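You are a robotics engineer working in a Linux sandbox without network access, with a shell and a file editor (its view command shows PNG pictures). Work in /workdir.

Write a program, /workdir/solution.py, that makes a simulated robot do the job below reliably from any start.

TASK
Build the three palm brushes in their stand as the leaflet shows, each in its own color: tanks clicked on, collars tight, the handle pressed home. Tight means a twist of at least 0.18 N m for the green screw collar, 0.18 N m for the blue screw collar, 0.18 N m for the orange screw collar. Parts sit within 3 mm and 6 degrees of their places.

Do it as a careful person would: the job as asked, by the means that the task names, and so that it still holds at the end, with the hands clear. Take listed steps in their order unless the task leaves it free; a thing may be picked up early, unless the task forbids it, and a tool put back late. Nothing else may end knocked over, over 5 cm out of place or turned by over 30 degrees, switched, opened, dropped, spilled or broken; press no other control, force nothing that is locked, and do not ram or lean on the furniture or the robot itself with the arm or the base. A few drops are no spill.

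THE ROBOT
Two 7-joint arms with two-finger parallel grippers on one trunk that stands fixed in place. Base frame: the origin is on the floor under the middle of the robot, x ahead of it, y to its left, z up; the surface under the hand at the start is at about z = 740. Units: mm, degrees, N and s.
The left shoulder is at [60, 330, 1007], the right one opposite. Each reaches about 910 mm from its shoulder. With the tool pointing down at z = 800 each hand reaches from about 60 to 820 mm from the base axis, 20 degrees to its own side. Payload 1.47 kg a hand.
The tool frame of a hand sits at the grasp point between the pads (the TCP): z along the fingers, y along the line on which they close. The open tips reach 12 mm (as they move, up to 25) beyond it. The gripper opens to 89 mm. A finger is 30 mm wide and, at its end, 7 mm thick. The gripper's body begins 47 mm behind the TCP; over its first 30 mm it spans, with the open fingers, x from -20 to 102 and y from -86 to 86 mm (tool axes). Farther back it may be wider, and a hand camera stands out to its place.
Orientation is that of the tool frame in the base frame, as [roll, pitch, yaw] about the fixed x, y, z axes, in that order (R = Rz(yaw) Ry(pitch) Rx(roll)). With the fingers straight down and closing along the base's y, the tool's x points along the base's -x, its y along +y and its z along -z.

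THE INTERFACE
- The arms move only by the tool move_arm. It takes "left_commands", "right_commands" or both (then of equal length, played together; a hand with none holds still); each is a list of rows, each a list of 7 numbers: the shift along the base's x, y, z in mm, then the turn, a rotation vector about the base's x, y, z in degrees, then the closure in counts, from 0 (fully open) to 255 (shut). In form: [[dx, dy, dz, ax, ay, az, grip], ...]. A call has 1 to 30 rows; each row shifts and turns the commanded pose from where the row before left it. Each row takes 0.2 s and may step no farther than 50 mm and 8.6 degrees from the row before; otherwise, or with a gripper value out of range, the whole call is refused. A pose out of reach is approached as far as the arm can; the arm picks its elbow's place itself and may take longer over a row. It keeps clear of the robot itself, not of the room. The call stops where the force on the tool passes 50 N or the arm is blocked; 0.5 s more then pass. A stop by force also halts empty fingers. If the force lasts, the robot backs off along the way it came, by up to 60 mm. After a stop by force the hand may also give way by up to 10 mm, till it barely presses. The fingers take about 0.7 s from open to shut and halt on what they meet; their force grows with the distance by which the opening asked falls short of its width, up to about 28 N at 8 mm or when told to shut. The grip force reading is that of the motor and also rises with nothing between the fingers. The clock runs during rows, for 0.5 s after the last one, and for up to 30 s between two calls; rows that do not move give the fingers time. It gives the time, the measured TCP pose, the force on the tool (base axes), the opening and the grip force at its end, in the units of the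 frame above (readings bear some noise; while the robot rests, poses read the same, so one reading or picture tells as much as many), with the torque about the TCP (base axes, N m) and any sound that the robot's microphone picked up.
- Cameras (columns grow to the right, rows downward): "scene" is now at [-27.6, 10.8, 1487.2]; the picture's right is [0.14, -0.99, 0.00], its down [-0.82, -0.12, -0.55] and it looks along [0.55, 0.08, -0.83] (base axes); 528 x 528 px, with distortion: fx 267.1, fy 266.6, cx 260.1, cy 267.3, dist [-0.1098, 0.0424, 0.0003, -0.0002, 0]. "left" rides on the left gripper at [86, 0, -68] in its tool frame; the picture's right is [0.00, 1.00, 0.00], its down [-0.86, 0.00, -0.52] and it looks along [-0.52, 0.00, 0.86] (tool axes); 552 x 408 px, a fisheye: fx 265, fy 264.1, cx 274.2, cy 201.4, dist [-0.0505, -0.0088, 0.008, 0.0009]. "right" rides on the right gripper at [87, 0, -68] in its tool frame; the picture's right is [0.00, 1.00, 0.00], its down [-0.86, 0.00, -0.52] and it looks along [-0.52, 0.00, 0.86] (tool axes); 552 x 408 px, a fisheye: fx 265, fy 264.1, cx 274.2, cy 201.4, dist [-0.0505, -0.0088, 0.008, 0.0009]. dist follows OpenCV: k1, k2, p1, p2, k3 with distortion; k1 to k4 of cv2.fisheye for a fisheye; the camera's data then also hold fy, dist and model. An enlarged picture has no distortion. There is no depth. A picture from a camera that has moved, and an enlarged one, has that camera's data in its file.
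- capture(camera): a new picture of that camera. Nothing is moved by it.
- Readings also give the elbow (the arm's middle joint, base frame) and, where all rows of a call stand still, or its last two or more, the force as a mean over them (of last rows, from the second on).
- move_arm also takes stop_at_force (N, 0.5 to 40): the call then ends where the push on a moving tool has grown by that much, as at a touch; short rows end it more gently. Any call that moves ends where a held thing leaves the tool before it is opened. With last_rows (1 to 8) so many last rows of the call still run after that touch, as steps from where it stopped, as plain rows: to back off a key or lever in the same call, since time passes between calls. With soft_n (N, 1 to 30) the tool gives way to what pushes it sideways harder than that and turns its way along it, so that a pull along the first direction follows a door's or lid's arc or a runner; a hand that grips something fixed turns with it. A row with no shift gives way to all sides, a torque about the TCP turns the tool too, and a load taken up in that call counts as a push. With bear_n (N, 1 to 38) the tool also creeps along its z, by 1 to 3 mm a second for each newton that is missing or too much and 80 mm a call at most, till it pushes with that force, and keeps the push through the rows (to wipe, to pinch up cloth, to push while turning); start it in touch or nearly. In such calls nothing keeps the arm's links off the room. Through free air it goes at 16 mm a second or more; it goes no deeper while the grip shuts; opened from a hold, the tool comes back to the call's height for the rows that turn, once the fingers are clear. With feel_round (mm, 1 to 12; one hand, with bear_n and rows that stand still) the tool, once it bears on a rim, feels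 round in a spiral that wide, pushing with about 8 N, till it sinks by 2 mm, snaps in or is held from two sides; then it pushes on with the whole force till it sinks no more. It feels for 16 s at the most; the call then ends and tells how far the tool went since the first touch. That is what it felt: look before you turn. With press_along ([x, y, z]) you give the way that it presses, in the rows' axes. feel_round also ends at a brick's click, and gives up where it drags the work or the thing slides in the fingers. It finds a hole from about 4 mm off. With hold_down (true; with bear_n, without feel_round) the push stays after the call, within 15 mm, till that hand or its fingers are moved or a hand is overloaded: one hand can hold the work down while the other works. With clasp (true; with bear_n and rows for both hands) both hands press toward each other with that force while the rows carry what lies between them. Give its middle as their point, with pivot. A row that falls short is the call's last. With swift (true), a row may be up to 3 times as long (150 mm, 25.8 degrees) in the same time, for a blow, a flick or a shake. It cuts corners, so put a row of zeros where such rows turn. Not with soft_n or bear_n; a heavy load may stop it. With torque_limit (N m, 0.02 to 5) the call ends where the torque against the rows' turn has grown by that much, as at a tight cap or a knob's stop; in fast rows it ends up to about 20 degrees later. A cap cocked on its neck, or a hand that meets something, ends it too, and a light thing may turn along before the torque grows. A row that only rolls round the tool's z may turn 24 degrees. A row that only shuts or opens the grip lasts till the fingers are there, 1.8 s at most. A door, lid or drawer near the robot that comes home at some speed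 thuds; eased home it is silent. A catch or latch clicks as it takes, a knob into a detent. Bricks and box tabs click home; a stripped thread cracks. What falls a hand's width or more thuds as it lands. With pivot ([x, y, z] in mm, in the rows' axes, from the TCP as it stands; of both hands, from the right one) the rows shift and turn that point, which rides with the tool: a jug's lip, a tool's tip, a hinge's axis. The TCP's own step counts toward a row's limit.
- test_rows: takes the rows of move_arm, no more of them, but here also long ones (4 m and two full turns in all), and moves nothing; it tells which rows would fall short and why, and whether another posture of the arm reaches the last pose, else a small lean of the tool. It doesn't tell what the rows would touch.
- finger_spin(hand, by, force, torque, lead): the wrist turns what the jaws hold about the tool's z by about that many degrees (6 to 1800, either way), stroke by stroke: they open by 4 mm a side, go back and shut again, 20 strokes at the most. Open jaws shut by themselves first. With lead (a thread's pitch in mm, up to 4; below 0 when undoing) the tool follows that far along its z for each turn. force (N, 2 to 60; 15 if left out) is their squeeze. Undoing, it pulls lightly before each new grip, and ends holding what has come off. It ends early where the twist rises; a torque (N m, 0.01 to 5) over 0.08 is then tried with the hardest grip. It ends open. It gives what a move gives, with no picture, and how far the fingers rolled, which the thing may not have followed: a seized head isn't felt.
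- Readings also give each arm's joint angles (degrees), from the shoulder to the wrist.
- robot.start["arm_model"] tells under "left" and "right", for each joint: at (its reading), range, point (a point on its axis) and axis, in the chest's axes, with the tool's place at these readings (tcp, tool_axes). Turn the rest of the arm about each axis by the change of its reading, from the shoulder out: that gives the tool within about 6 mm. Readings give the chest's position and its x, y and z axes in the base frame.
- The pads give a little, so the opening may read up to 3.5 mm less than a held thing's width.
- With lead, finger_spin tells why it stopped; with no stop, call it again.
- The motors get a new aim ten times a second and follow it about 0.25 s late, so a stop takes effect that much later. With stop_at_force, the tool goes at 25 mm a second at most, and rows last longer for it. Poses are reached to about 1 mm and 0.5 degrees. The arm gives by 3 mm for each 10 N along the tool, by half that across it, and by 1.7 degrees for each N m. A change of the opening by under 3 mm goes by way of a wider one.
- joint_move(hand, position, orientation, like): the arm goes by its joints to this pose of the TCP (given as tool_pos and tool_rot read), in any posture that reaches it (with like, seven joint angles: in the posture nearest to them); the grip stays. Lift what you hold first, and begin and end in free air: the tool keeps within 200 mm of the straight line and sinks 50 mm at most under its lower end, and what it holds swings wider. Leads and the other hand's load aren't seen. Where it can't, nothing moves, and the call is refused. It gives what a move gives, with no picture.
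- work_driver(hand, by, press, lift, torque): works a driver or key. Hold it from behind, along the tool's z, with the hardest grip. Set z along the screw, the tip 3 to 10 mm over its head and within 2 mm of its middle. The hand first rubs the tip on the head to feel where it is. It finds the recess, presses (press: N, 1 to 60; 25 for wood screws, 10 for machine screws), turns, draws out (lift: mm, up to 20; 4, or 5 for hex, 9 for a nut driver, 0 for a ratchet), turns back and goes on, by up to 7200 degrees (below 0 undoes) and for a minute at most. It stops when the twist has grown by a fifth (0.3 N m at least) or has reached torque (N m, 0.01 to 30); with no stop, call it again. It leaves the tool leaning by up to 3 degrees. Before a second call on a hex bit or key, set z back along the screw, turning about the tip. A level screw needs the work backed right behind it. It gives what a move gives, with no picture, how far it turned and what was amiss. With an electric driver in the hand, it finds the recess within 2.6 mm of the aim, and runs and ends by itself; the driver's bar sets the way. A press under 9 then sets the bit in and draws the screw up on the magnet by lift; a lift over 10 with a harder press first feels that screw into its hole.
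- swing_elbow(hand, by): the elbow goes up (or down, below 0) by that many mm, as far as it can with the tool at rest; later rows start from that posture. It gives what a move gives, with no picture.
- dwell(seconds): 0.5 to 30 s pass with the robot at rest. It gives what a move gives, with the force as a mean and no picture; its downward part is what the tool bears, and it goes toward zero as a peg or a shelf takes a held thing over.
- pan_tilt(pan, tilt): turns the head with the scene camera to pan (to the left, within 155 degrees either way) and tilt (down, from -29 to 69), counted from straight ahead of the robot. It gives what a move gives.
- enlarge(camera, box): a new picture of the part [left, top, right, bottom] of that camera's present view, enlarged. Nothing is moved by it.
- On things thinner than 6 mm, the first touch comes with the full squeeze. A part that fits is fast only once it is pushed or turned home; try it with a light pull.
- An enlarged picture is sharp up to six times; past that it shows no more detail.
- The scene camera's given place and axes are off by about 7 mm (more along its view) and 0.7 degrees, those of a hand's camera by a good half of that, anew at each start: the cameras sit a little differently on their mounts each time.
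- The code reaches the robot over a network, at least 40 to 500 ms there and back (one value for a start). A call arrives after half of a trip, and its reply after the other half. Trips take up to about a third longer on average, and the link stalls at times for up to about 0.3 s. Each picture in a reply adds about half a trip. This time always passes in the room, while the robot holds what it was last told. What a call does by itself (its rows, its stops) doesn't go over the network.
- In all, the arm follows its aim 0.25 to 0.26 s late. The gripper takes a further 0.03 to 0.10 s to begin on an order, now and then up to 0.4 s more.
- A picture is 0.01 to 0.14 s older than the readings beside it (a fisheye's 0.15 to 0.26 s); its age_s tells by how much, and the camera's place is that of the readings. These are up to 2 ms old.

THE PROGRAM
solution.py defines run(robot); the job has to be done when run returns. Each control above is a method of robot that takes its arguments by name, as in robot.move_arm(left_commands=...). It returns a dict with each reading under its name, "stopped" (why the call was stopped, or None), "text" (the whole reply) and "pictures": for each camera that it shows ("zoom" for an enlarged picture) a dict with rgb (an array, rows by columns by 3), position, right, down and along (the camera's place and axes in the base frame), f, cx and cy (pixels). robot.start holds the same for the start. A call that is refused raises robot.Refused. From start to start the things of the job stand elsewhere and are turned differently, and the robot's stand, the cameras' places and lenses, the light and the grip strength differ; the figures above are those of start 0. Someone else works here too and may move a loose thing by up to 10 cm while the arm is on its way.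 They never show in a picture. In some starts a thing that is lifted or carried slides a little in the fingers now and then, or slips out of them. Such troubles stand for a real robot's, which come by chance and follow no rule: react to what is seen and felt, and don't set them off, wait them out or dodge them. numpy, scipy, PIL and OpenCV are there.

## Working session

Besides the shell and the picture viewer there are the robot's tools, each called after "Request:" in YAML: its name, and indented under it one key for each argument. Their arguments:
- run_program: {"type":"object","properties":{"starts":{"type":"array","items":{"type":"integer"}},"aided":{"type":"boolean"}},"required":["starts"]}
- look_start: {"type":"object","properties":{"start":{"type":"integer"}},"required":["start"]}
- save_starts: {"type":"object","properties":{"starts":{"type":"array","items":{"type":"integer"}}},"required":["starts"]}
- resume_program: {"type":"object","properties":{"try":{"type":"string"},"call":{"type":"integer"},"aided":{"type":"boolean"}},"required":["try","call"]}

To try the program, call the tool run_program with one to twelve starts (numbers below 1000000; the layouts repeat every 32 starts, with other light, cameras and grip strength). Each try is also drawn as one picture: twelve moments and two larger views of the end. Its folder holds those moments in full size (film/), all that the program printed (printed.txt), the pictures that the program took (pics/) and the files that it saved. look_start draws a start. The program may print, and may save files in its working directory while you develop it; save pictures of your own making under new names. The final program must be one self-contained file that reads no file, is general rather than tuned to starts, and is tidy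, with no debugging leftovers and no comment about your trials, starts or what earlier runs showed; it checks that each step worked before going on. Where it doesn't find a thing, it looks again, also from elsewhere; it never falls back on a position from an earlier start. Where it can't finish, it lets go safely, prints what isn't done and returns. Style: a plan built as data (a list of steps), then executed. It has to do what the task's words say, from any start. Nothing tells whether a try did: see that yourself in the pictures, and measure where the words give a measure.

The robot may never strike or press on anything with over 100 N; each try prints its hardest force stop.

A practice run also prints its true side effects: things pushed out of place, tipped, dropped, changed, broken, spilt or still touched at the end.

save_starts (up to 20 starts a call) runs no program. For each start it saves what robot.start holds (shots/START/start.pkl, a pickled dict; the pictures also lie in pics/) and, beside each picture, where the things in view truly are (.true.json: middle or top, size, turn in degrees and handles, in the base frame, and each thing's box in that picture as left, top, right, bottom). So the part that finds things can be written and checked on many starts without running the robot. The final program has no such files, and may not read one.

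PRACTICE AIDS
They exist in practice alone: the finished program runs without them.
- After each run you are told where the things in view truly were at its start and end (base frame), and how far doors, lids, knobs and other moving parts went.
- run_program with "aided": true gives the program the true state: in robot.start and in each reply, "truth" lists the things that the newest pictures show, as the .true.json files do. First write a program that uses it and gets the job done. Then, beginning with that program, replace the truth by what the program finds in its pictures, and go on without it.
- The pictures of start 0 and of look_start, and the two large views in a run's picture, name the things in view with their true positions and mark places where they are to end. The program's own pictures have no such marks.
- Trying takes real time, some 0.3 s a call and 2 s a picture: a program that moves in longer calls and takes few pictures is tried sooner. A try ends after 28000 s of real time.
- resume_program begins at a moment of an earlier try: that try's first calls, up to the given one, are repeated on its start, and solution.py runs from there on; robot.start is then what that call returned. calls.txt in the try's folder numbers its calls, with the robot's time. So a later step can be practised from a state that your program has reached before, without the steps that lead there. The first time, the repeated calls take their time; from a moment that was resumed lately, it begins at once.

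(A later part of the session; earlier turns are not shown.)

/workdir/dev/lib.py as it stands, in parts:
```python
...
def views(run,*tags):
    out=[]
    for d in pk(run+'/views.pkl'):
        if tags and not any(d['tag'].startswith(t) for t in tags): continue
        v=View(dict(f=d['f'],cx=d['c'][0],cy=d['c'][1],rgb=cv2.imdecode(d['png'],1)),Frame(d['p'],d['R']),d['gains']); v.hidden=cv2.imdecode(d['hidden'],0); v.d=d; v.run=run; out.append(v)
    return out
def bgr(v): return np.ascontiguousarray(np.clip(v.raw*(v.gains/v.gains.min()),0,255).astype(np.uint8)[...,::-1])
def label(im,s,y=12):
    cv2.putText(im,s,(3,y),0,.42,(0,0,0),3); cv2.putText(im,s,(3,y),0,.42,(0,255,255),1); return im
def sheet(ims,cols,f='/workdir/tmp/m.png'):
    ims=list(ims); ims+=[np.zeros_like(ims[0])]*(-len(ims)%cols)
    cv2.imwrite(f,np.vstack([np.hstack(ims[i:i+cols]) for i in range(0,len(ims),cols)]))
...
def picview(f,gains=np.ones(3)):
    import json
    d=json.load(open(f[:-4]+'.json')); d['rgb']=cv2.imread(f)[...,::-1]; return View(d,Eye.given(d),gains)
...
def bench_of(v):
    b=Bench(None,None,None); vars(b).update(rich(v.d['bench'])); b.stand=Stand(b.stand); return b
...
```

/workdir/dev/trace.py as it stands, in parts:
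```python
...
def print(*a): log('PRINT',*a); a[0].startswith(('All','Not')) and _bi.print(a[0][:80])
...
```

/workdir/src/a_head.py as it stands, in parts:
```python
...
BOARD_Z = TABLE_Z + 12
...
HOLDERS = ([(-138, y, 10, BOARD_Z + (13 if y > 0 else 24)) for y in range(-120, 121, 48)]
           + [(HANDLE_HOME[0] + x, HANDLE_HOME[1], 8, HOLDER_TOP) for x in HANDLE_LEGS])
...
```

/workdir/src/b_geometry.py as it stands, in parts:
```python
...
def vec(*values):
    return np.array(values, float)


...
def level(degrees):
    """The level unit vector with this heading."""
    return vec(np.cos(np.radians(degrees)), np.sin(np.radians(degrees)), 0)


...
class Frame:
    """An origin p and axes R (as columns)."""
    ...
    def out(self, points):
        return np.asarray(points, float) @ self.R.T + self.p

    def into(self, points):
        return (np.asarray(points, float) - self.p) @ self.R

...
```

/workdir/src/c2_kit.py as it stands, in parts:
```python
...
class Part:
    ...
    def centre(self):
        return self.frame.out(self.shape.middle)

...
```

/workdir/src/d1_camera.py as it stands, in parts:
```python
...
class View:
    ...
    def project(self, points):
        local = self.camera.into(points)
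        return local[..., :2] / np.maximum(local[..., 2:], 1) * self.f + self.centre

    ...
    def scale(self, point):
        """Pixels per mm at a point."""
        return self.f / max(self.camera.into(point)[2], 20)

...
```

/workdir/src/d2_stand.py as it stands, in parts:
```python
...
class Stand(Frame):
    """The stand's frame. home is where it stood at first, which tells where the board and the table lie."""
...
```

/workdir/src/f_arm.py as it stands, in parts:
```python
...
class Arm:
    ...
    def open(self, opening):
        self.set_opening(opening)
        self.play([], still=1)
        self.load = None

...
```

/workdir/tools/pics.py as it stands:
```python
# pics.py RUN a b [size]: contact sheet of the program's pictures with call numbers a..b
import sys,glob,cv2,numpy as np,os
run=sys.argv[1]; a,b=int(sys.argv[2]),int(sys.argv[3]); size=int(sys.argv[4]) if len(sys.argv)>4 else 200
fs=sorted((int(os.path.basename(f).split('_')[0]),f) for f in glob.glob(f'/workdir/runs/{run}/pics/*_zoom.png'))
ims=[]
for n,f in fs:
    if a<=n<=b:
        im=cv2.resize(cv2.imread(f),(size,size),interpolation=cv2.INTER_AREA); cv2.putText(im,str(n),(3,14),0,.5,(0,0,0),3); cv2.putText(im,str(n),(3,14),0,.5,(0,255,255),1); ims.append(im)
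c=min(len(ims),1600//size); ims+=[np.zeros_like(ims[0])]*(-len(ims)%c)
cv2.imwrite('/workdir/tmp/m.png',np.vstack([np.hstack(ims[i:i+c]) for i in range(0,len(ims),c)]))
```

View /workdir/tmp/m.png

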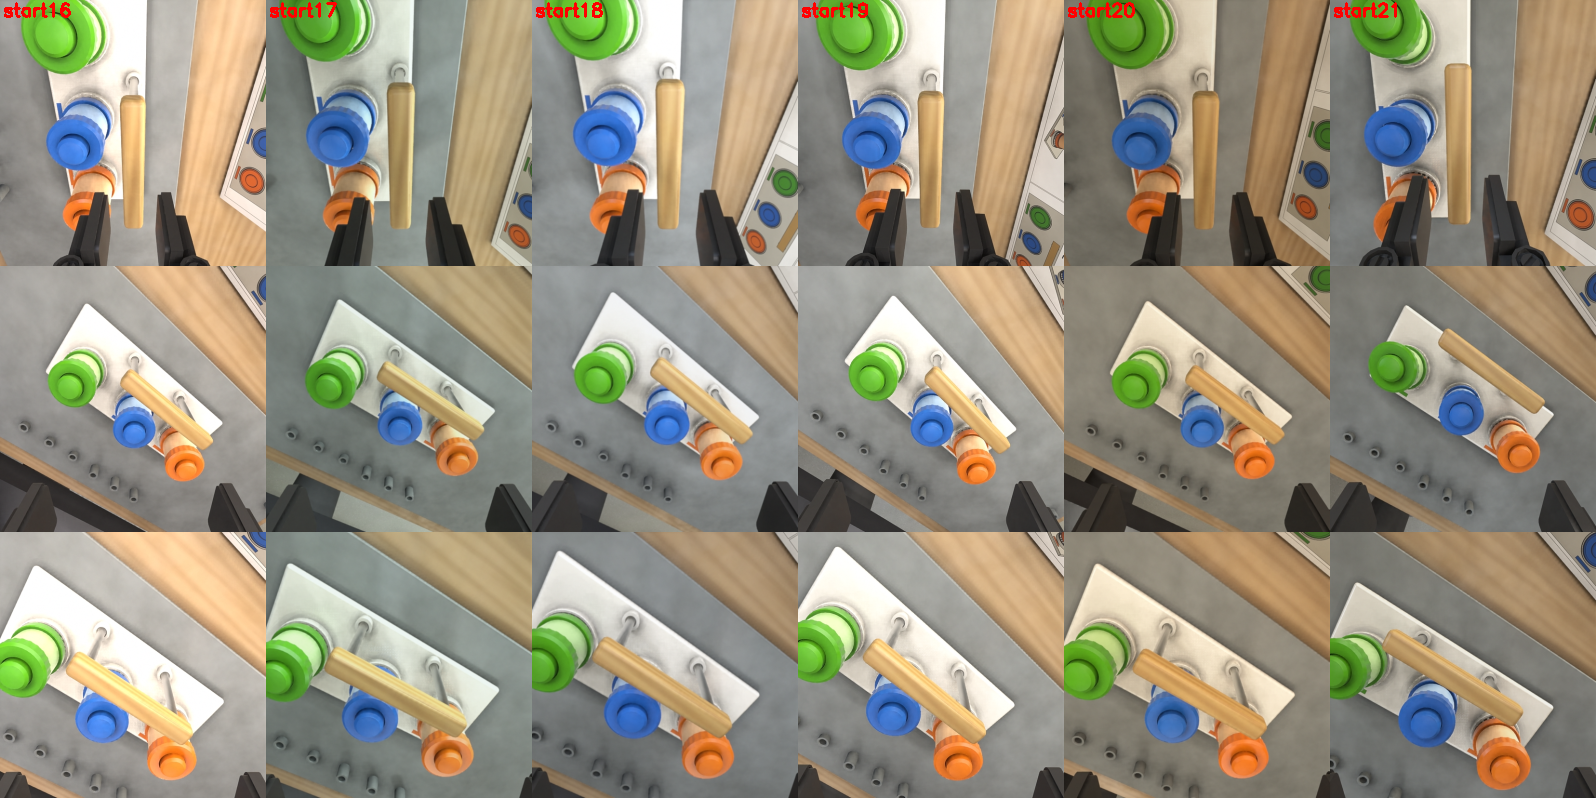

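View /workdir/runs/034_start19/film.png

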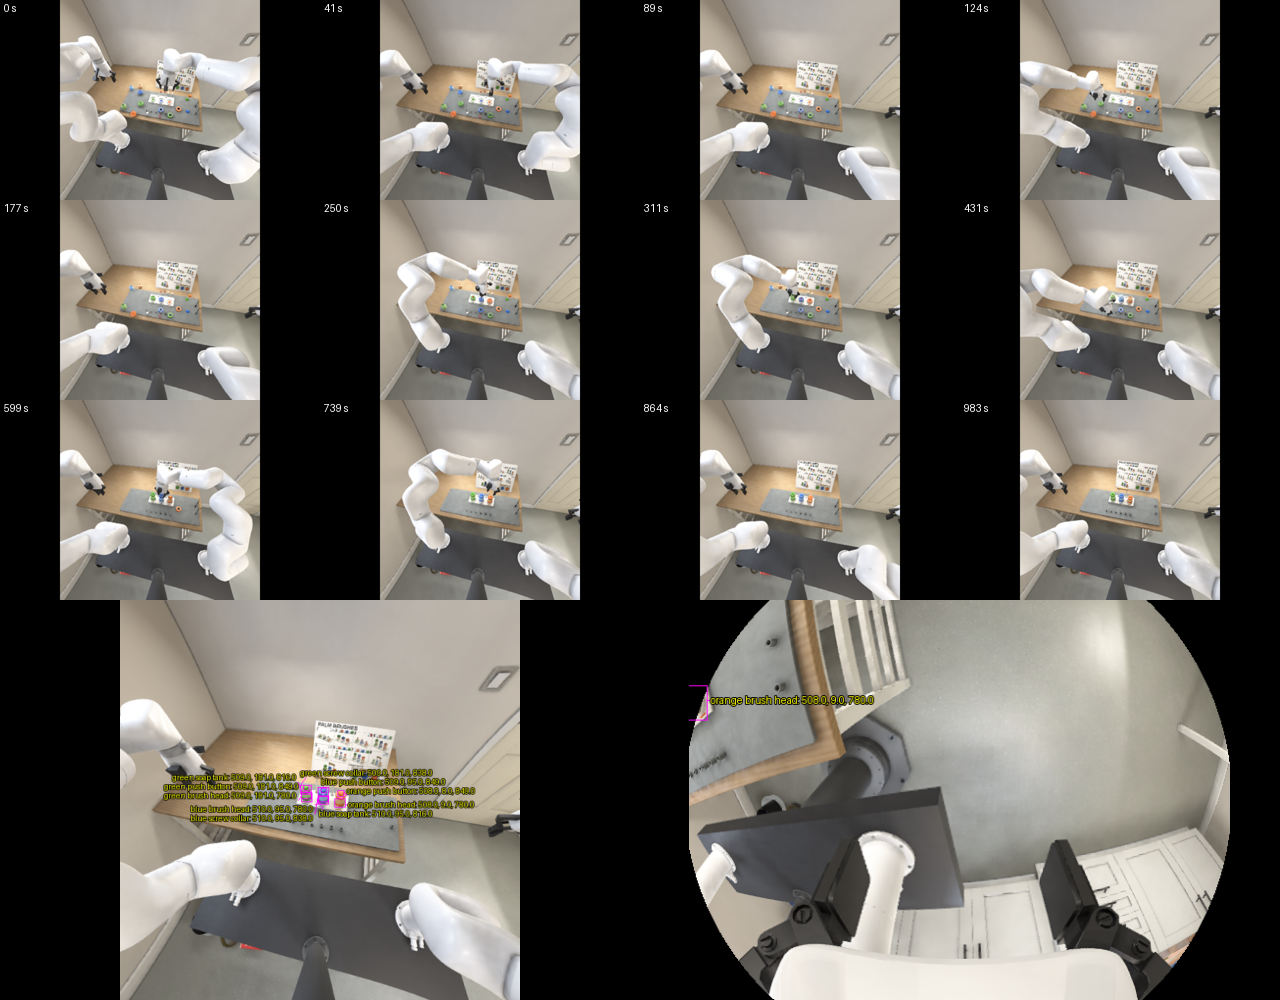

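Request:
run_program:
  starts: [22,23,24,25,26]

```text
start 22: the program ran to its end; ended at 1394 s after 938 calls; force stops 0; side effects: none; picture: runs/035_start22/film.png
truly, at the start (base frame, mm): green brush head middle [569.0, 308.0, 770.0], turned 124.0 degrees; soap valve middle [404.0, 151.0, 750.0], turned -92.0 degrees; soap plunger middle [751.0, -14.0, 760.0], turned -13.0 degrees; green push button middle [501.0, -255.0, 761.0], turned 104.0 degrees; blue brush head middle [688.0, 317.0, 770.0], turned -141.0 degrees; soap valve middle [529.0, 109.0, 763.0], turned 78.0 degrees; soap plunger middle [553.0, -180.0, 772.0], turned 34.0 degrees; blue push button middle [607.0, -254.0, 761.0], turned -146.0 degrees; orange brush head middle [423.0, 261.0, 770.0], turned -30.0 degrees; soap valve middle [722.0, 152.0, 763.0], turned -17.0 degrees; soap plunger middle [457.0, -147.0, 772.0], turned -113.0 degrees; orange push button middle [416.0, -198.0, 761.0], turned 89.0 degrees; green soap tank middle [473.0, 356.0, 776.0], turned -162.0 degrees; green screw collar middle [717.0, -75.0, 760.0], turned 1.0 degrees; blue soap tank middle [678.0, 422.0, 776.0], turned -70.0 degrees; blue screw collar middle [678.0, -158.0, 760.0], turned -16.0 degrees
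truly, at the end (base frame, mm): green brush head middle [609.0, 130.0, 780.0], turned 52.0 degrees; soap valve middle [609.0, -42.0, 793.0], turned -170.0 degrees; soap plunger middle [610.0, 130.0, 826.0], turned -58.0 degrees; green push button middle [610.0, 130.0, 849.0], turned 55.0 degrees; blue brush head middle [609.0, 45.0, 780.0], turned 119.0 degrees; soap valve middle [609.0, 130.0, 793.0], turned 31.0 degrees; soap plunger middle [609.0, 45.0, 826.0], turned -14.0 degrees; blue push button middle [608.0, 46.0, 849.0], turned -167.0 degrees; orange brush head middle [609.0, -42.0, 780.0], turned -103.0 degrees; soap valve middle [608.0, 45.0, 793.0], turned -99.0 degrees; soap plunger middle [609.0, -42.0, 826.0], turned -171.0 degrees; orange push button middle [609.0, -42.0, 849.0], turned 28.0 degrees; green soap tank middle [609.0, 130.0, 816.0], turned 127.0 degrees; green screw collar middle [609.0, 130.0, 838.0], turned 128.0 degrees; blue soap tank middle [609.0, 45.0, 816.0], turned 179.0 degrees; blue screw collar middle [609.0, 45.0, 838.0], turned 102.0 degrees
carry the orange tank: the left hand did not arrive: stopped in row 1 (left hand): the held thing left the tool; the commanded pose is now the measured one
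put in the tank of the orange brush: the orange tank slipped out
carry the green button: the right hand did not arrive: stopped in row 10 (right hand): the held thing left the tool; the commanded pose is now the measured one
put in the button of the green brush: the green button slipped out
All three brushes are built and the handle is home.

start 23: the program ran to its end; ended at 1165 s after 754 calls; force stops 0; side effects: none; picture: runs/035_start23/film.png
truly, at the start (base frame, mm): green brush head middle [394.0, 33.0, 764.0], turned -164.0 degrees; soap valve middle [721.0, 291.0, 763.0], turned -38.0 degrees; soap plunger middle [447.0, 159.0, 772.0], turned -86.0 degrees; green push button middle [733.0, -227.0, 757.0], turned -163.0 degrees; blue brush head middle [670.0, 245.0, 770.0], turned -90.0 degrees; soap valve middle [400.0, 293.0, 747.0], turned 79.0 degrees; soap plunger middle [500.0, 164.0, 772.0], turned -148.0 degrees; blue push button middle [679.0, -309.0, 761.0], turned 68.0 degrees; orange brush head middle [546.0, 382.0, 770.0], turned 129.0 degrees; soap valve middle [638.0, -136.0, 763.0], turned 25.0 degrees; soap plunger middle [520.0, 72.0, 772.0], turned -94.0 degrees; orange push button middle [407.0, -89.0, 757.0], turned 115.0 degrees; green soap tank middle [783.0, 118.0, 766.0], turned 4.0 degrees; green screw collar middle [448.0, -290.0, 760.0], turned -170.0 degrees; blue soap tank middle [418.0, 384.0, 776.0], turned -139.0 degrees; blue screw collar middle [730.0, -160.0, 758.0], turned -90.0 degrees
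truly, at the end (base frame, mm): green brush head middle [610.0, 131.0, 780.0], turned 170.0 degrees; soap valve middle [610.0, 132.0, 793.0], turned -104.0 degrees; soap plunger middle [609.0, -40.0, 826.0], turned -139.0 degrees; green push button middle [609.0, 131.0, 849.0], turned 164.0 degrees; blue brush head middle [609.0, 46.0, 780.0], turned 178.0 degrees; soap valve middle [610.0, -40.0, 793.0], turned -123.0 degrees; soap plunger middle [610.0, 46.0, 826.0], turned 135.0 degrees; blue push button middle [610.0, 46.0, 849.0], turned 95.0 degrees; orange brush head middle [609.0, -40.0, 780.0], turned 47.0 degrees; soap valve middle [610.0, 46.0, 793.0], turned -25.0 degrees; soap plunger middle [610.0, 131.0, 826.0], turned -143.0 degrees; orange push button middle [610.0, -40.0, 849.0], turned -55.0 degrees; green soap tank middle [610.0, 131.0, 816.0], turned 55.0 degrees; green screw collar middle [610.0, 131.0, 838.0], turned -55.0 degrees; blue soap tank middle [609.0, 46.0, 816.0], turned 113.0 degrees; blue screw collar middle [609.0, 46.0, 838.0], turned 47.0 degrees
All three brushes are built and the handle is home.

start 24: the program ran to its end; ended at 2200 s after 1134 calls; force stops 0; side effects: none; picture: runs/035_start24/film.png
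truly, at the start (base frame, mm): green brush head middle [405.0, 368.0, 770.0], turned -48.0 degrees; soap valve middle [550.0, 293.0, 763.0], turned -81.0 degrees; soap plunger middle [547.0, 114.0, 772.0], turned 3.0 degrees; green push button middle [300.0, -323.0, 761.0], turned -57.0 degrees; blue brush head middle [385.0, 221.0, 770.0], turned 53.0 degrees; soap valve middle [324.0, -134.0, 763.0], turned -130.0 degrees; soap plunger middle [343.0, 157.0, 772.0], turned 43.0 degrees; blue push button middle [381.0, -54.0, 761.0], turned 81.0 degrees; orange brush head middle [488.0, 306.0, 770.0], turned -81.0 degrees; soap valve middle [286.0, -103.0, 763.0], turned 13.0 degrees; soap plunger middle [385.0, 34.0, 772.0], turned 164.0 degrees; orange push button middle [586.0, -8.0, 756.0], turned 46.0 degrees; green soap tank middle [292.0, 337.0, 776.0], turned -87.0 degrees; green screw collar middle [582.0, -197.0, 758.0], turned -95.0 degrees; blue soap tank middle [242.0, 119.0, 770.0], turned 85.0 degrees; blue screw collar middle [415.0, -179.0, 760.0], turned -177.0 degrees
truly, at the end (base frame, mm): green brush head middle [459.0, 80.0, 780.0], turned -153.0 degrees; soap valve middle [459.0, 81.0, 793.0], turned 176.0 degrees; soap plunger middle [459.0, -92.0, 826.0], turned -89.0 degrees; green push button middle [459.0, 80.0, 849.0], turned -104.0 degrees; blue brush head middle [458.0, -5.0, 780.0], turned 23.0 degrees; soap valve middle [324.0, -134.0, 763.0], turned -130.0 degrees; soap plunger middle [343.0, 157.0, 772.0], turned 43.0 degrees; blue push button middle [453.0, 214.0, 761.0], turned 80.0 degrees; orange brush head middle [459.0, -92.0, 780.0], turned 156.0 degrees; soap valve middle [459.0, -92.0, 793.0], turned -13.0 degrees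; soap plunger middle [458.0, 80.0, 826.0], turned 86.0 degrees; orange push button middle [459.0, -92.0, 849.0], turned -54.0 degrees; green soap tank middle [459.0, 80.0, 816.0], turned 168.0 degrees; green screw collar middle [459.0, 80.0, 838.0], turned 0.0 degrees; blue soap tank middle [242.0, 119.0, 770.0], turned 86.0 degrees; blue screw collar middle [413.0, -226.0, 760.0], turned -177.0 degrees
put in the valve of the blue brush: the red valve could not be set upright
put in the valve of the blue brush: the red valve could not be set upright
put in the valve of the blue brush: the red valve could not be set upright
put in the valve of the blue brush: the red valve did not come along
put in the valve of the blue brush: there is no way to grasp the red valve
put in the valve of the blue brush: there is no way to grasp the red valve
carry the red valve: the left hand did not arrive: stopped in row 15 (left hand): the held thing left the tool; the commanded pose is now the measured one
put in the valve of the blue brush: the red valve slipped out
put in the valve of the blue brush: there is no way to grasp the red valve
Not done: put in the valve of the blue brush; put in the tank of the blue brush; click on the blue tank; put in the plunger of the blue brush; put in the button of the blue brush; put in the collar of the blue brush; screw down the blue collar; tighten the blue collar; check the brushes; put in the handle; press the handle home; check the handle

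start 25: the program ran to its end; ended at 1035 s after 628 calls; force stops 0; side effects: none; picture: runs/035_start25/film.png
truly, at the start (base frame, mm): green brush head middle [506.0, 272.0, 770.0], turned 61.0 degrees; soap valve middle [585.0, 241.0, 763.0], turned 145.0 degrees; soap plunger middle [561.0, 194.0, 772.0], turned -16.0 degrees; green push button middle [375.0, -333.0, 761.0], turned -3.0 degrees; blue brush head middle [690.0, 223.0, 766.0], turned 24.0 degrees; soap valve middle [335.0, 207.0, 751.0], turned -69.0 degrees; soap plunger middle [399.0, -157.0, 772.0], turned 86.0 degrees; blue push button middle [533.0, -218.0, 761.0], turned 71.0 degrees; orange brush head middle [405.0, 192.0, 770.0], turned 172.0 degrees; soap valve middle [607.0, -174.0, 763.0], turned 29.0 degrees; soap plunger middle [382.0, -224.0, 772.0], turned 134.0 degrees; orange push button middle [638.0, -342.0, 761.0], turned -156.0 degrees; green soap tank middle [555.0, 368.0, 776.0], turned -90.0 degrees; green screw collar middle [448.0, -294.0, 760.0], turned 21.0 degrees; blue soap tank middle [624.0, 325.0, 776.0], turned -83.0 degrees; blue screw collar middle [680.0, -18.0, 759.0], turned -102.0 degrees
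truly, at the end (base frame, mm): green brush head middle [559.0, 81.0, 780.0], turned -29.0 degrees; soap valve middle [559.0, 81.0, 793.0], turned 173.0 degrees; soap plunger middle [559.0, 80.0, 826.0], turned -91.0 degrees; green push button middle [559.0, 81.0, 849.0], turned -34.0 degrees; blue brush head middle [559.0, -6.0, 780.0], turned -44.0 degrees; soap valve middle [559.0, -92.0, 793.0], turned -138.0 degrees; soap plunger middle [559.0, -6.0, 826.0], turned 32.0 degrees; blue push button middle [559.0, -5.0, 849.0], turned 33.0 degrees; orange brush head middle [559.0, -92.0, 780.0], turned 98.0 degrees; soap valve middle [559.0, -6.0, 793.0], turned -7.0 degrees; orange push button middle [559.0, -93.0, 849.0], turned 175.0 degrees; green soap tank middle [559.0, 81.0, 816.0], turned -180.0 degrees; green screw collar middle [559.0, 81.0, 838.0], turned -93.0 degrees; blue soap tank middle [559.0, -6.0, 816.0], turned -164.0 degrees; blue screw collar middle [559.0, -6.0, 838.0], turned 15.0 degrees; orange soap tank middle [559.0, -92.0, 816.0], turned 163.0 degrees
All three brushes are built and the handle is home.

start 26: the program ran to its end; ended at 1151 s after 774 calls; force stops 0; side effects: none; picture: runs/035_start26/film.png
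truly, at the start (base frame, mm): green brush head middle [550.0, 181.0, 770.0], turned -83.0 degrees; soap valve middle [475.0, 104.0, 763.0], turned -71.0 degrees; soap plunger middle [505.0, -217.0, 772.0], turned -32.0 degrees; green push button middle [581.0, -296.0, 761.0], turned 2.0 degrees; blue brush head middle [649.0, 186.0, 770.0], turned 86.0 degrees; soap valve middle [492.0, 234.0, 763.0], turned 72.0 degrees; soap plunger middle [727.0, -56.0, 760.0], turned -76.0 degrees; blue push button middle [354.0, -177.0, 756.0], turned -121.0 degrees; orange brush head middle [373.0, 227.0, 770.0], turned -62.0 degrees; soap valve middle [394.0, -40.0, 763.0], turned -85.0 degrees; soap plunger middle [458.0, 186.0, 772.0], turned 56.0 degrees; orange push button middle [651.0, -317.0, 761.0], turned 2.0 degrees; green soap tank middle [711.0, 308.0, 764.0], turned 151.0 degrees; green screw collar middle [571.0, -201.0, 760.0], turned -3.0 degrees; blue soap tank middle [408.0, 325.0, 776.0], turned -171.0 degrees; blue screw collar middle [472.0, -135.0, 760.0], turned -5.0 degrees
truly, at the end (base frame, mm): green brush head middle [559.0, 81.0, 780.0], turned -160.0 degrees; soap valve middle [559.0, 81.0, 793.0], turned -127.0 degrees; soap plunger middle [559.0, -4.0, 826.0], turned -74.0 degrees; green push button middle [559.0, 81.0, 849.0], turned 47.0 degrees; blue brush head middle [559.0, -4.0, 780.0], turned 15.0 degrees; soap valve middle [558.0, -90.0, 793.0], turned -22.0 degrees; soap plunger middle [559.0, -89.0, 826.0], turned 61.0 degrees; blue push button middle [559.0, -4.0, 849.0], turned 149.0 degrees; orange brush head middle [558.0, -90.0, 780.0], turned -139.0 degrees; soap valve middle [559.0, -4.0, 793.0], turned -168.0 degrees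; soap plunger middle [558.0, 81.0, 826.0], turned -17.0 degrees; orange push button middle [559.0, -89.0, 849.0], turned -31.0 degrees; green soap tank middle [559.0, 81.0, 816.0], turned 63.0 degrees; green screw collar middle [559.0, 81.0, 838.0], turned 122.0 degrees; blue soap tank middle [559.0, -4.0, 816.0], turned 103.0 degrees; blue screw collar middle [559.0, -4.0, 838.0], turned 123.0 degrees
put in the head of the green brush: the left hand met something
All three brushes are built and the handle is home.
```

```bash
cd /workdir; python3 tools/pics.py 035_start24 76 420 145
```

```text
(no output)
```

View /workdir/tmp/m.png

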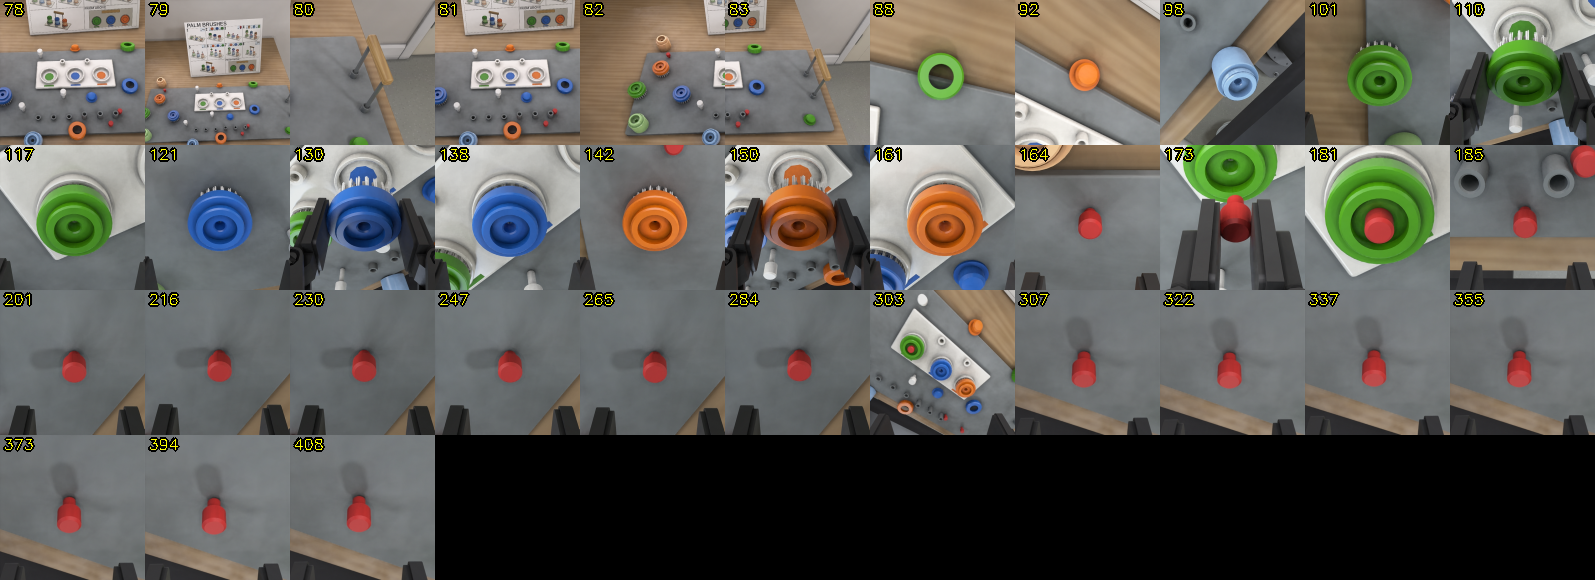

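```bash
cd /workdir && python3 tools/pics.py 035_start24 409 900 145; cp tmp/m.png tmp/m2.png; cat src/e_room.py; cat > tmp/h24.py <<'EOF'
exec(open('/workdir/dev/lib.py').read())
import os
stand=Stand(Frame([458,-5.3,0]))
ims=[]
c=vec(324,-134,763)
for f in sorted(glob.glob('/workdir/runs/035_start24/pics/*_zoom.png')):
    v=picview(f); px=v.project(c)
    if v.scale(c)>2.2 and np.all((px>10)&(px<540)):
        im=bgr(v)
        for x,y,r,top in HOLDERS:
            for z in (BOARD_Z,top):
                pts=v.project(stand.out([vec(x,y,z)+r*level(a) for a in range(0,360,15)]))
                cv2.polylines(im,[np.int32(pts)],True,(0,255,255),1)
        cv2.circle(im,tuple(np.int32(px)),2,(255,255,0),-1)
        ims.append(label(cv2.resize(im,(500,500)),os.path.basename(f)))
print(len(ims)); sheet(ims[:6],3)
EOF
python3 tmp/h24.py
```

```text
# ------------------------------------------------------------------ obstacles


class Block:
    """An obstacle: a box, or a cylinder about z if only radius and half height are given."""

    def __init__(self, frame, half):
        self.frame, self.half = frame, vec(*half)
        self.bound = norm(self.half)

    def distance(self, points):
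        local = self.frame.into(points)
        if len(self.half) == 2:
            local = np.stack([np.hypot(local[..., 0], local[..., 1]), local[..., 2]], axis=-1)
        outside = np.abs(local) - self.half
        return norm(np.maximum(outside, 0), axis=-1) + np.minimum(outside.max(axis=-1), 0)


class Cluster:
    """An obstacle made of balls (x, y, z, radius) given in a frame."""

    def __init__(self, frame, balls):
        self.points, self.radii = frame.out(balls[:, :3]), balls[:, 3]
        self.frame = Frame(self.points.mean(axis=0))
        self.bound = (norm(self.points - self.frame.p, axis=1) + self.radii).max()

    def distance(self, points):
        return (norm(points[..., None, :] - self.points, axis=-1) - self.radii).min(axis=-1)


def nearby(blocks, point, within):
    return [block for block in blocks if block.distance(point) < within]


def clearance(blocks, frame, balls, enough=30.0):
    """Least distance between the blocks and balls given in a frame."""
    points = frame.out(balls[:, :3])
    middles = np.array([block.frame.p for block in blocks]).reshape(-1, 3)
    gaps = cdist(middles, points) - balls[:, 3] - np.reshape([block.bound for block in blocks], (-1, 1))
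    least = enough
    for i in np.flatnonzero(gaps.min(axis=1) < enough):
        near = gaps[i] < least
        if near.any():
            least = min(least, (blocks[i].distance(points[near]) - balls[near, 3]).min())
    return least


def lattice(xs, ys, zs, radius=0.0):
    return np.array(list(itertools.product(xs, ys, zs, [radius])), float)


PAD_HALF_WIDTH = 15.0
PAD_LENGTH = 38.0
FULL_OPENING = 88.5
HAND_BODY = np.vstack([
    lattice([-13, 0, 13], np.linspace(-42, 42, 7), [-57], 12),
    lattice([-14, 14], np.linspace(-38, 38, 5), [-75, -95], 17),
    lattice([-15, 15], [-33, 0, 33], [-115, -138], 23),
    lattice([-43], [-8, 8], [-90, -106], 17),
    lattice([0], [0], [-165], 44),
    lattice([0], [-50], [-165], 20),
    lattice([0], [0], [-205, -245], 52),
    lattice([87], [0], [-80], 25),
    lattice([65], [0], [-98], 14),
    lattice([47], [0], [-112], 14),
])


def tip_reach(opening):
    """How far the finger tips stand beyond the TCP at this opening."""
    return 25.5 - 57 + np.sqrt(57 ** 2 - (opening / 2 - 7.5) ** 2)


def finger_balls(opening):
    y, tip = opening / 2, tip_reach(opening)
    across = np.linspace(-PAD_HALF_WIDTH, PAD_HALF_WIDTH, 7)
    one = np.vstack(
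        [lattice(across, [y, y + 7], tip - vec(0, 5, 12, 20, 29, PAD_LENGTH)),
         lattice([-3, 3], [y + 8], tip - vec(15, 23, 31, 39), 5.5),
         lattice([-7, 0, 7], [y + 11], tip - vec(45, 55), 7.5)]
        + [lattice([0], [y + 13 + s], [tip - 48 - s], 9) for s in (7, 14, 21, 28)])
    return np.vstack([one, one * vec(1, -1, 1, 1)])


def hand_balls(opening):
    return np.vstack([finger_balls(opening), HAND_BODY])
8
```

View /workdir/tmp/m.png

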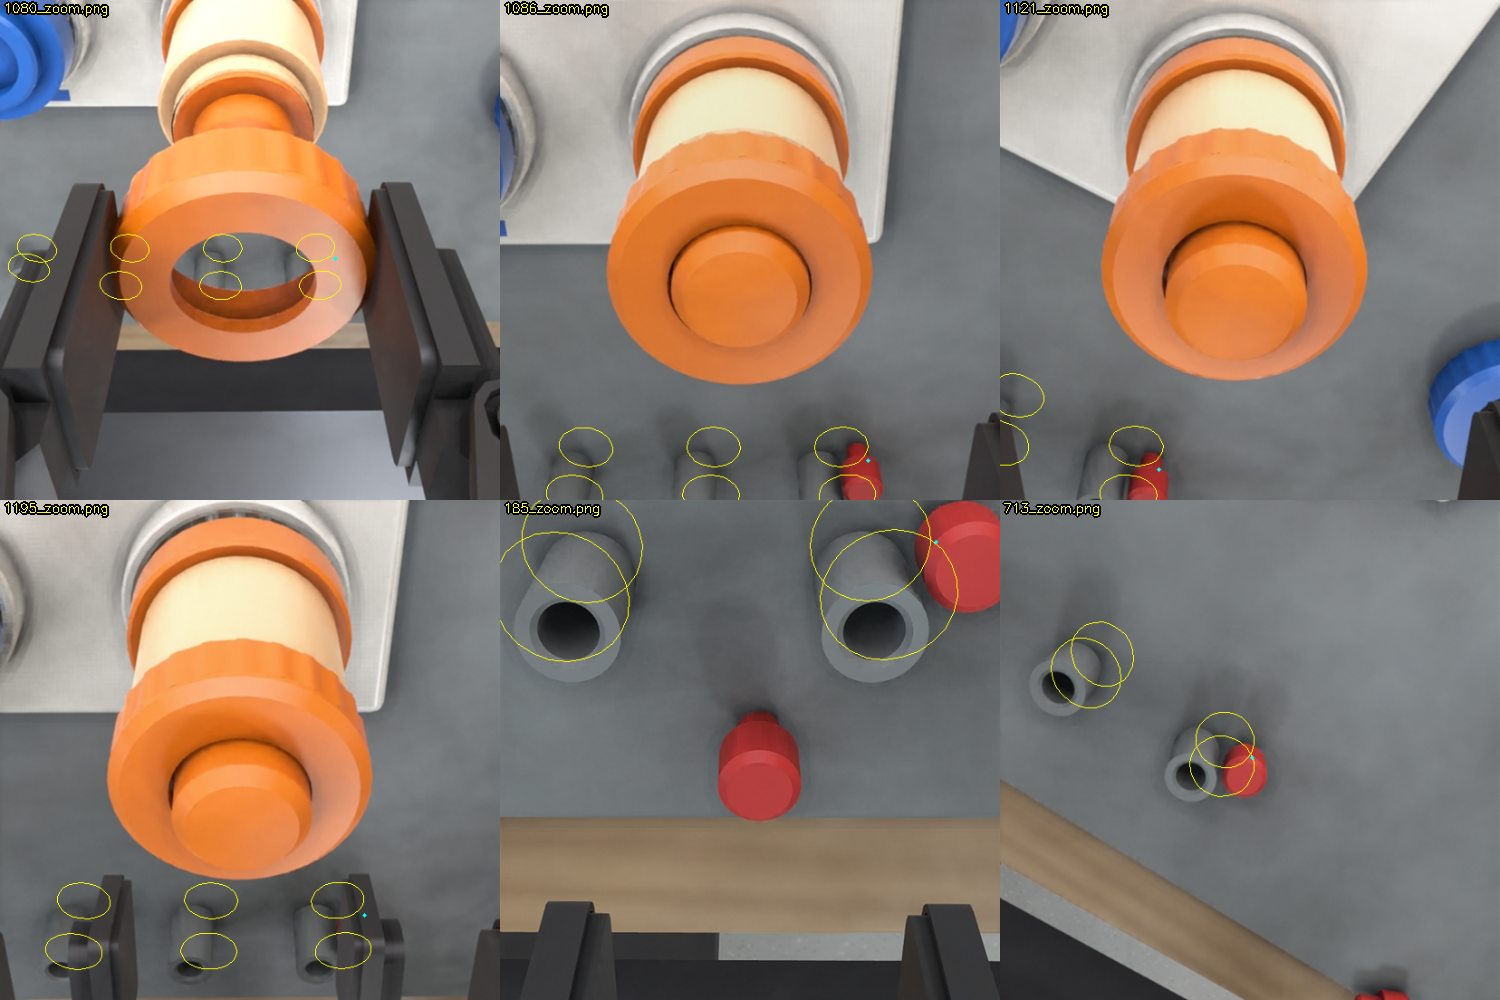

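View /workdir/tmp/m2.png

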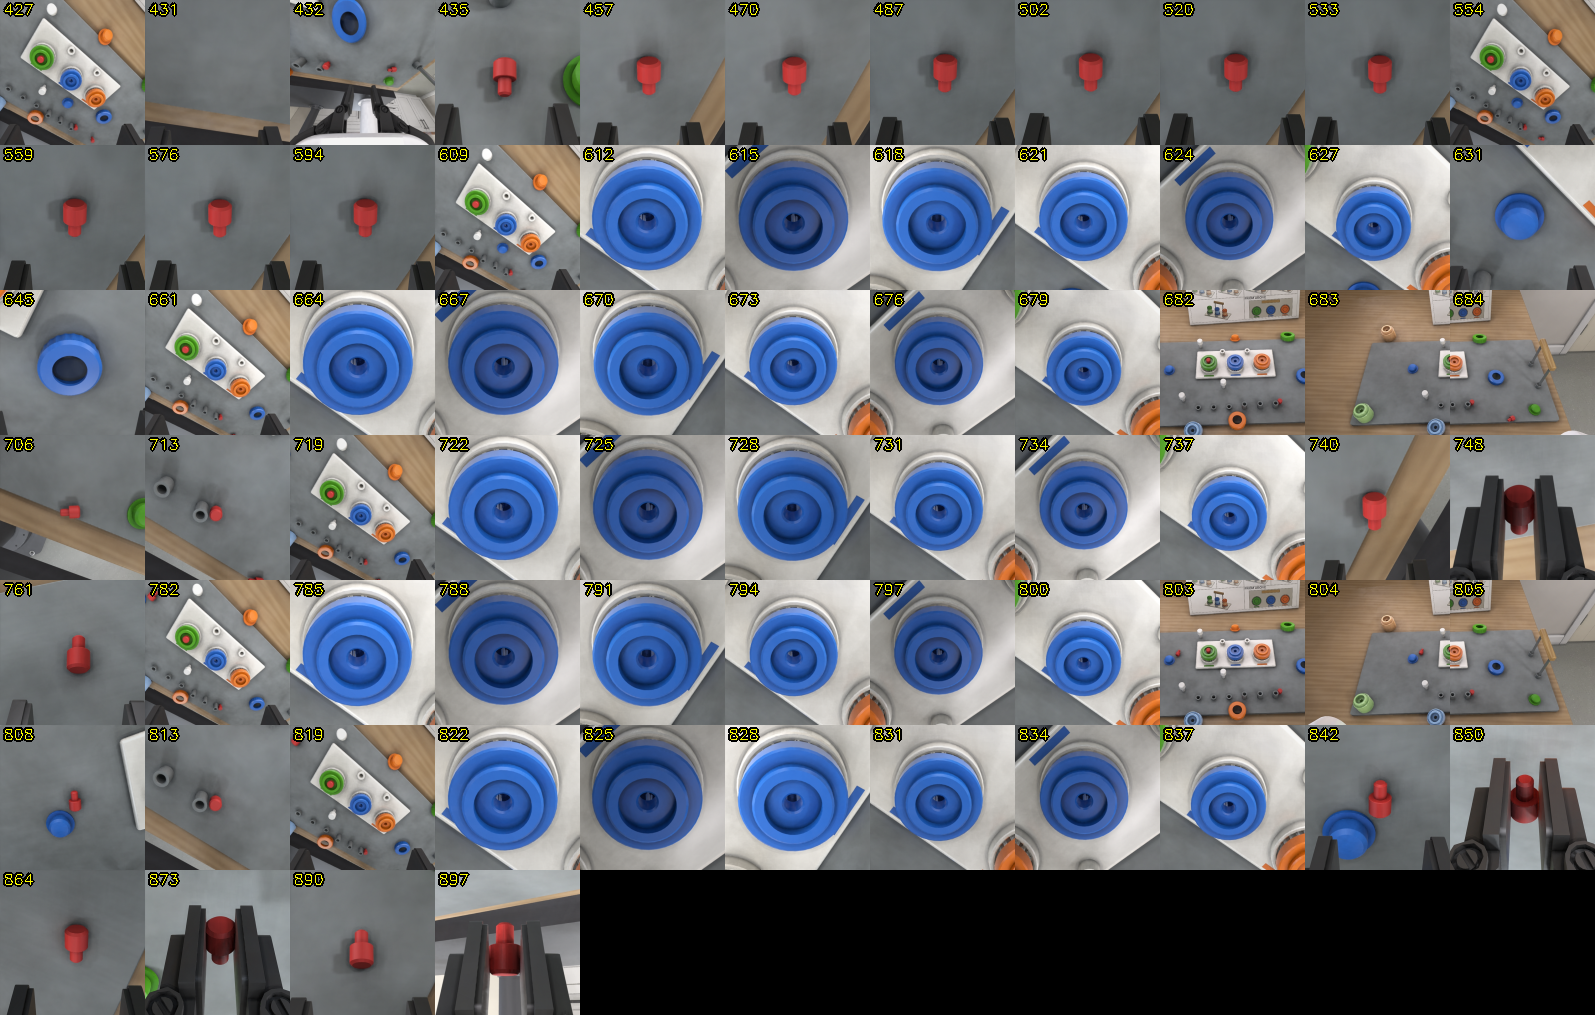

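```bash
cd /workdir && cat > dev/posts.py <<'EOF'
exec(open('/workdir/dev/lib.py').read())
# measure the board's holder posts in calibrated hand views
ims=[]; C=[]
for run in sorted(glob.glob('/workdir/runs/03[13]_*')):
    for v in views(run,'examine','survey','follow','seated'):
        if v.camera.p[2]>1300: continue
        st=bench_of(v).stand.home
        for i,(x,y,r,top) in enumerate(HOLDERS):
            c=st.out([x,y,top]); px=v.project(c)
            if v.camera.into(c)[2]>50 and np.all((px>60)&(px<490)): C.append((v.scale(c),i,run[-12:],v,st))
    C=sorted(C,key=lambda c:-c[0]); C=[c for i in range(8) for c in [c for c in C if c[1]==i][:4]]
for s,i,run,v,st in C:
    x,y,r,top=HOLDERS[i]; px=v.project(st.out([x,y,(top+BOARD_Z)/2])); k=200/(50*s)
    M=np.array([[k,0,100-k*px[0]],[0,k,100-k*px[1]]]); im=cv2.warpAffine(bgr(v),M,(200,200))
    for z in (BOARD_Z,top):
        pts=v.project(st.out([vec(x,y,z)+r*level(a) for a in range(0,360,15)]))@M[:,:2].T+M[:,2]
        cv2.polylines(im,[np.int32(pts*16)],True,(0,255,255),1,cv2.LINE_AA,4)
    ims.append(label(im,f"{i} {run[-7:]} {v.d['n']}"))
pickle.dump([(i,run,dict(f=v.f,cx=v.centre[0],cy=v.centre[1],rgb=v.raw),v.camera.p,v.camera.R,v.gains,st.p,st.R) for s,i,run,v,st in C],open('/workdir/tmp/posts.pkl','wb'))
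sheet(ims,8)
EOF
python3 dev/posts.py; cat src/d2_stand.py | sed -n 1,50p
```

```text
# ------------------------------------------------------------------ the stand and calibration

Dot = namedtuple("Dot", "centre area rim")


class Stand(Frame):
    """The stand's frame. home is where it stood at first, which tells where the board and the table lie."""

    def __init__(self, frame, home=None):
        super().__init__(frame.p * vec(1, 1, 0), spin(UP * frame.yaw))
        self.home = home or Frame(self.p, self.R)

    def frame_of(self, surface):
        return self if surface is PLATE else self.home


def seat_place(color, order):
    return vec(0, SEAT_PITCH * (1 - order.index(color)), PLATE_Z)


def beyond(stand, points, surface):
    """How far points lie outside the outline of the table, the board or the plate."""
    return (np.abs(stand.frame_of(surface).into(points)[..., :2] - surface.centre) - surface.half).max(axis=-1)


def grounds_near(stand, point, margin):
    """The heights of the surfaces that lie under a point, give or take a margin."""
    plate, board = beyond(stand, point, PLATE), beyond(stand, point, BOARD)
    return [z for z, there in ((PLATE_Z, plate <= margin), (BOARD_Z, board <= margin and plate >= -margin),
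                               (TABLE_Z, board >= -margin)) if there]


def centre_and_area(rim):
    moments = cv2.moments((rim[:, :2] - rim[0, :2]).astype(np.float32))
    area = max(moments["m00"], 1e-6)
    return rim[0] + vec(moments["m10"] / area, moments["m01"] / area, 0), area


def dots_in(view, color):
    """Round patches of a color, of the size of a seat's dot, on a pale ground."""
    _, saturation, value = view.hsv
    chroma = saturation * value
    mask = (view.hue_near(color, 25) & (saturation > 0.33)).astype(np.uint8)
    count, labels, stats, _ = cv2.connectedComponentsWithStats(mask)
    for label in range(1, count):
        x, y, w, h, size = stats[label]
        if size < 60 or not view.shows(vec([x, y], [x + w, y + h]), 5).all():
            continue
        window = np.s_[y - 4:y + h + 4, x - 4:x + w + 4]
        patch = (labels[window] == label).astype(np.uint8)
```

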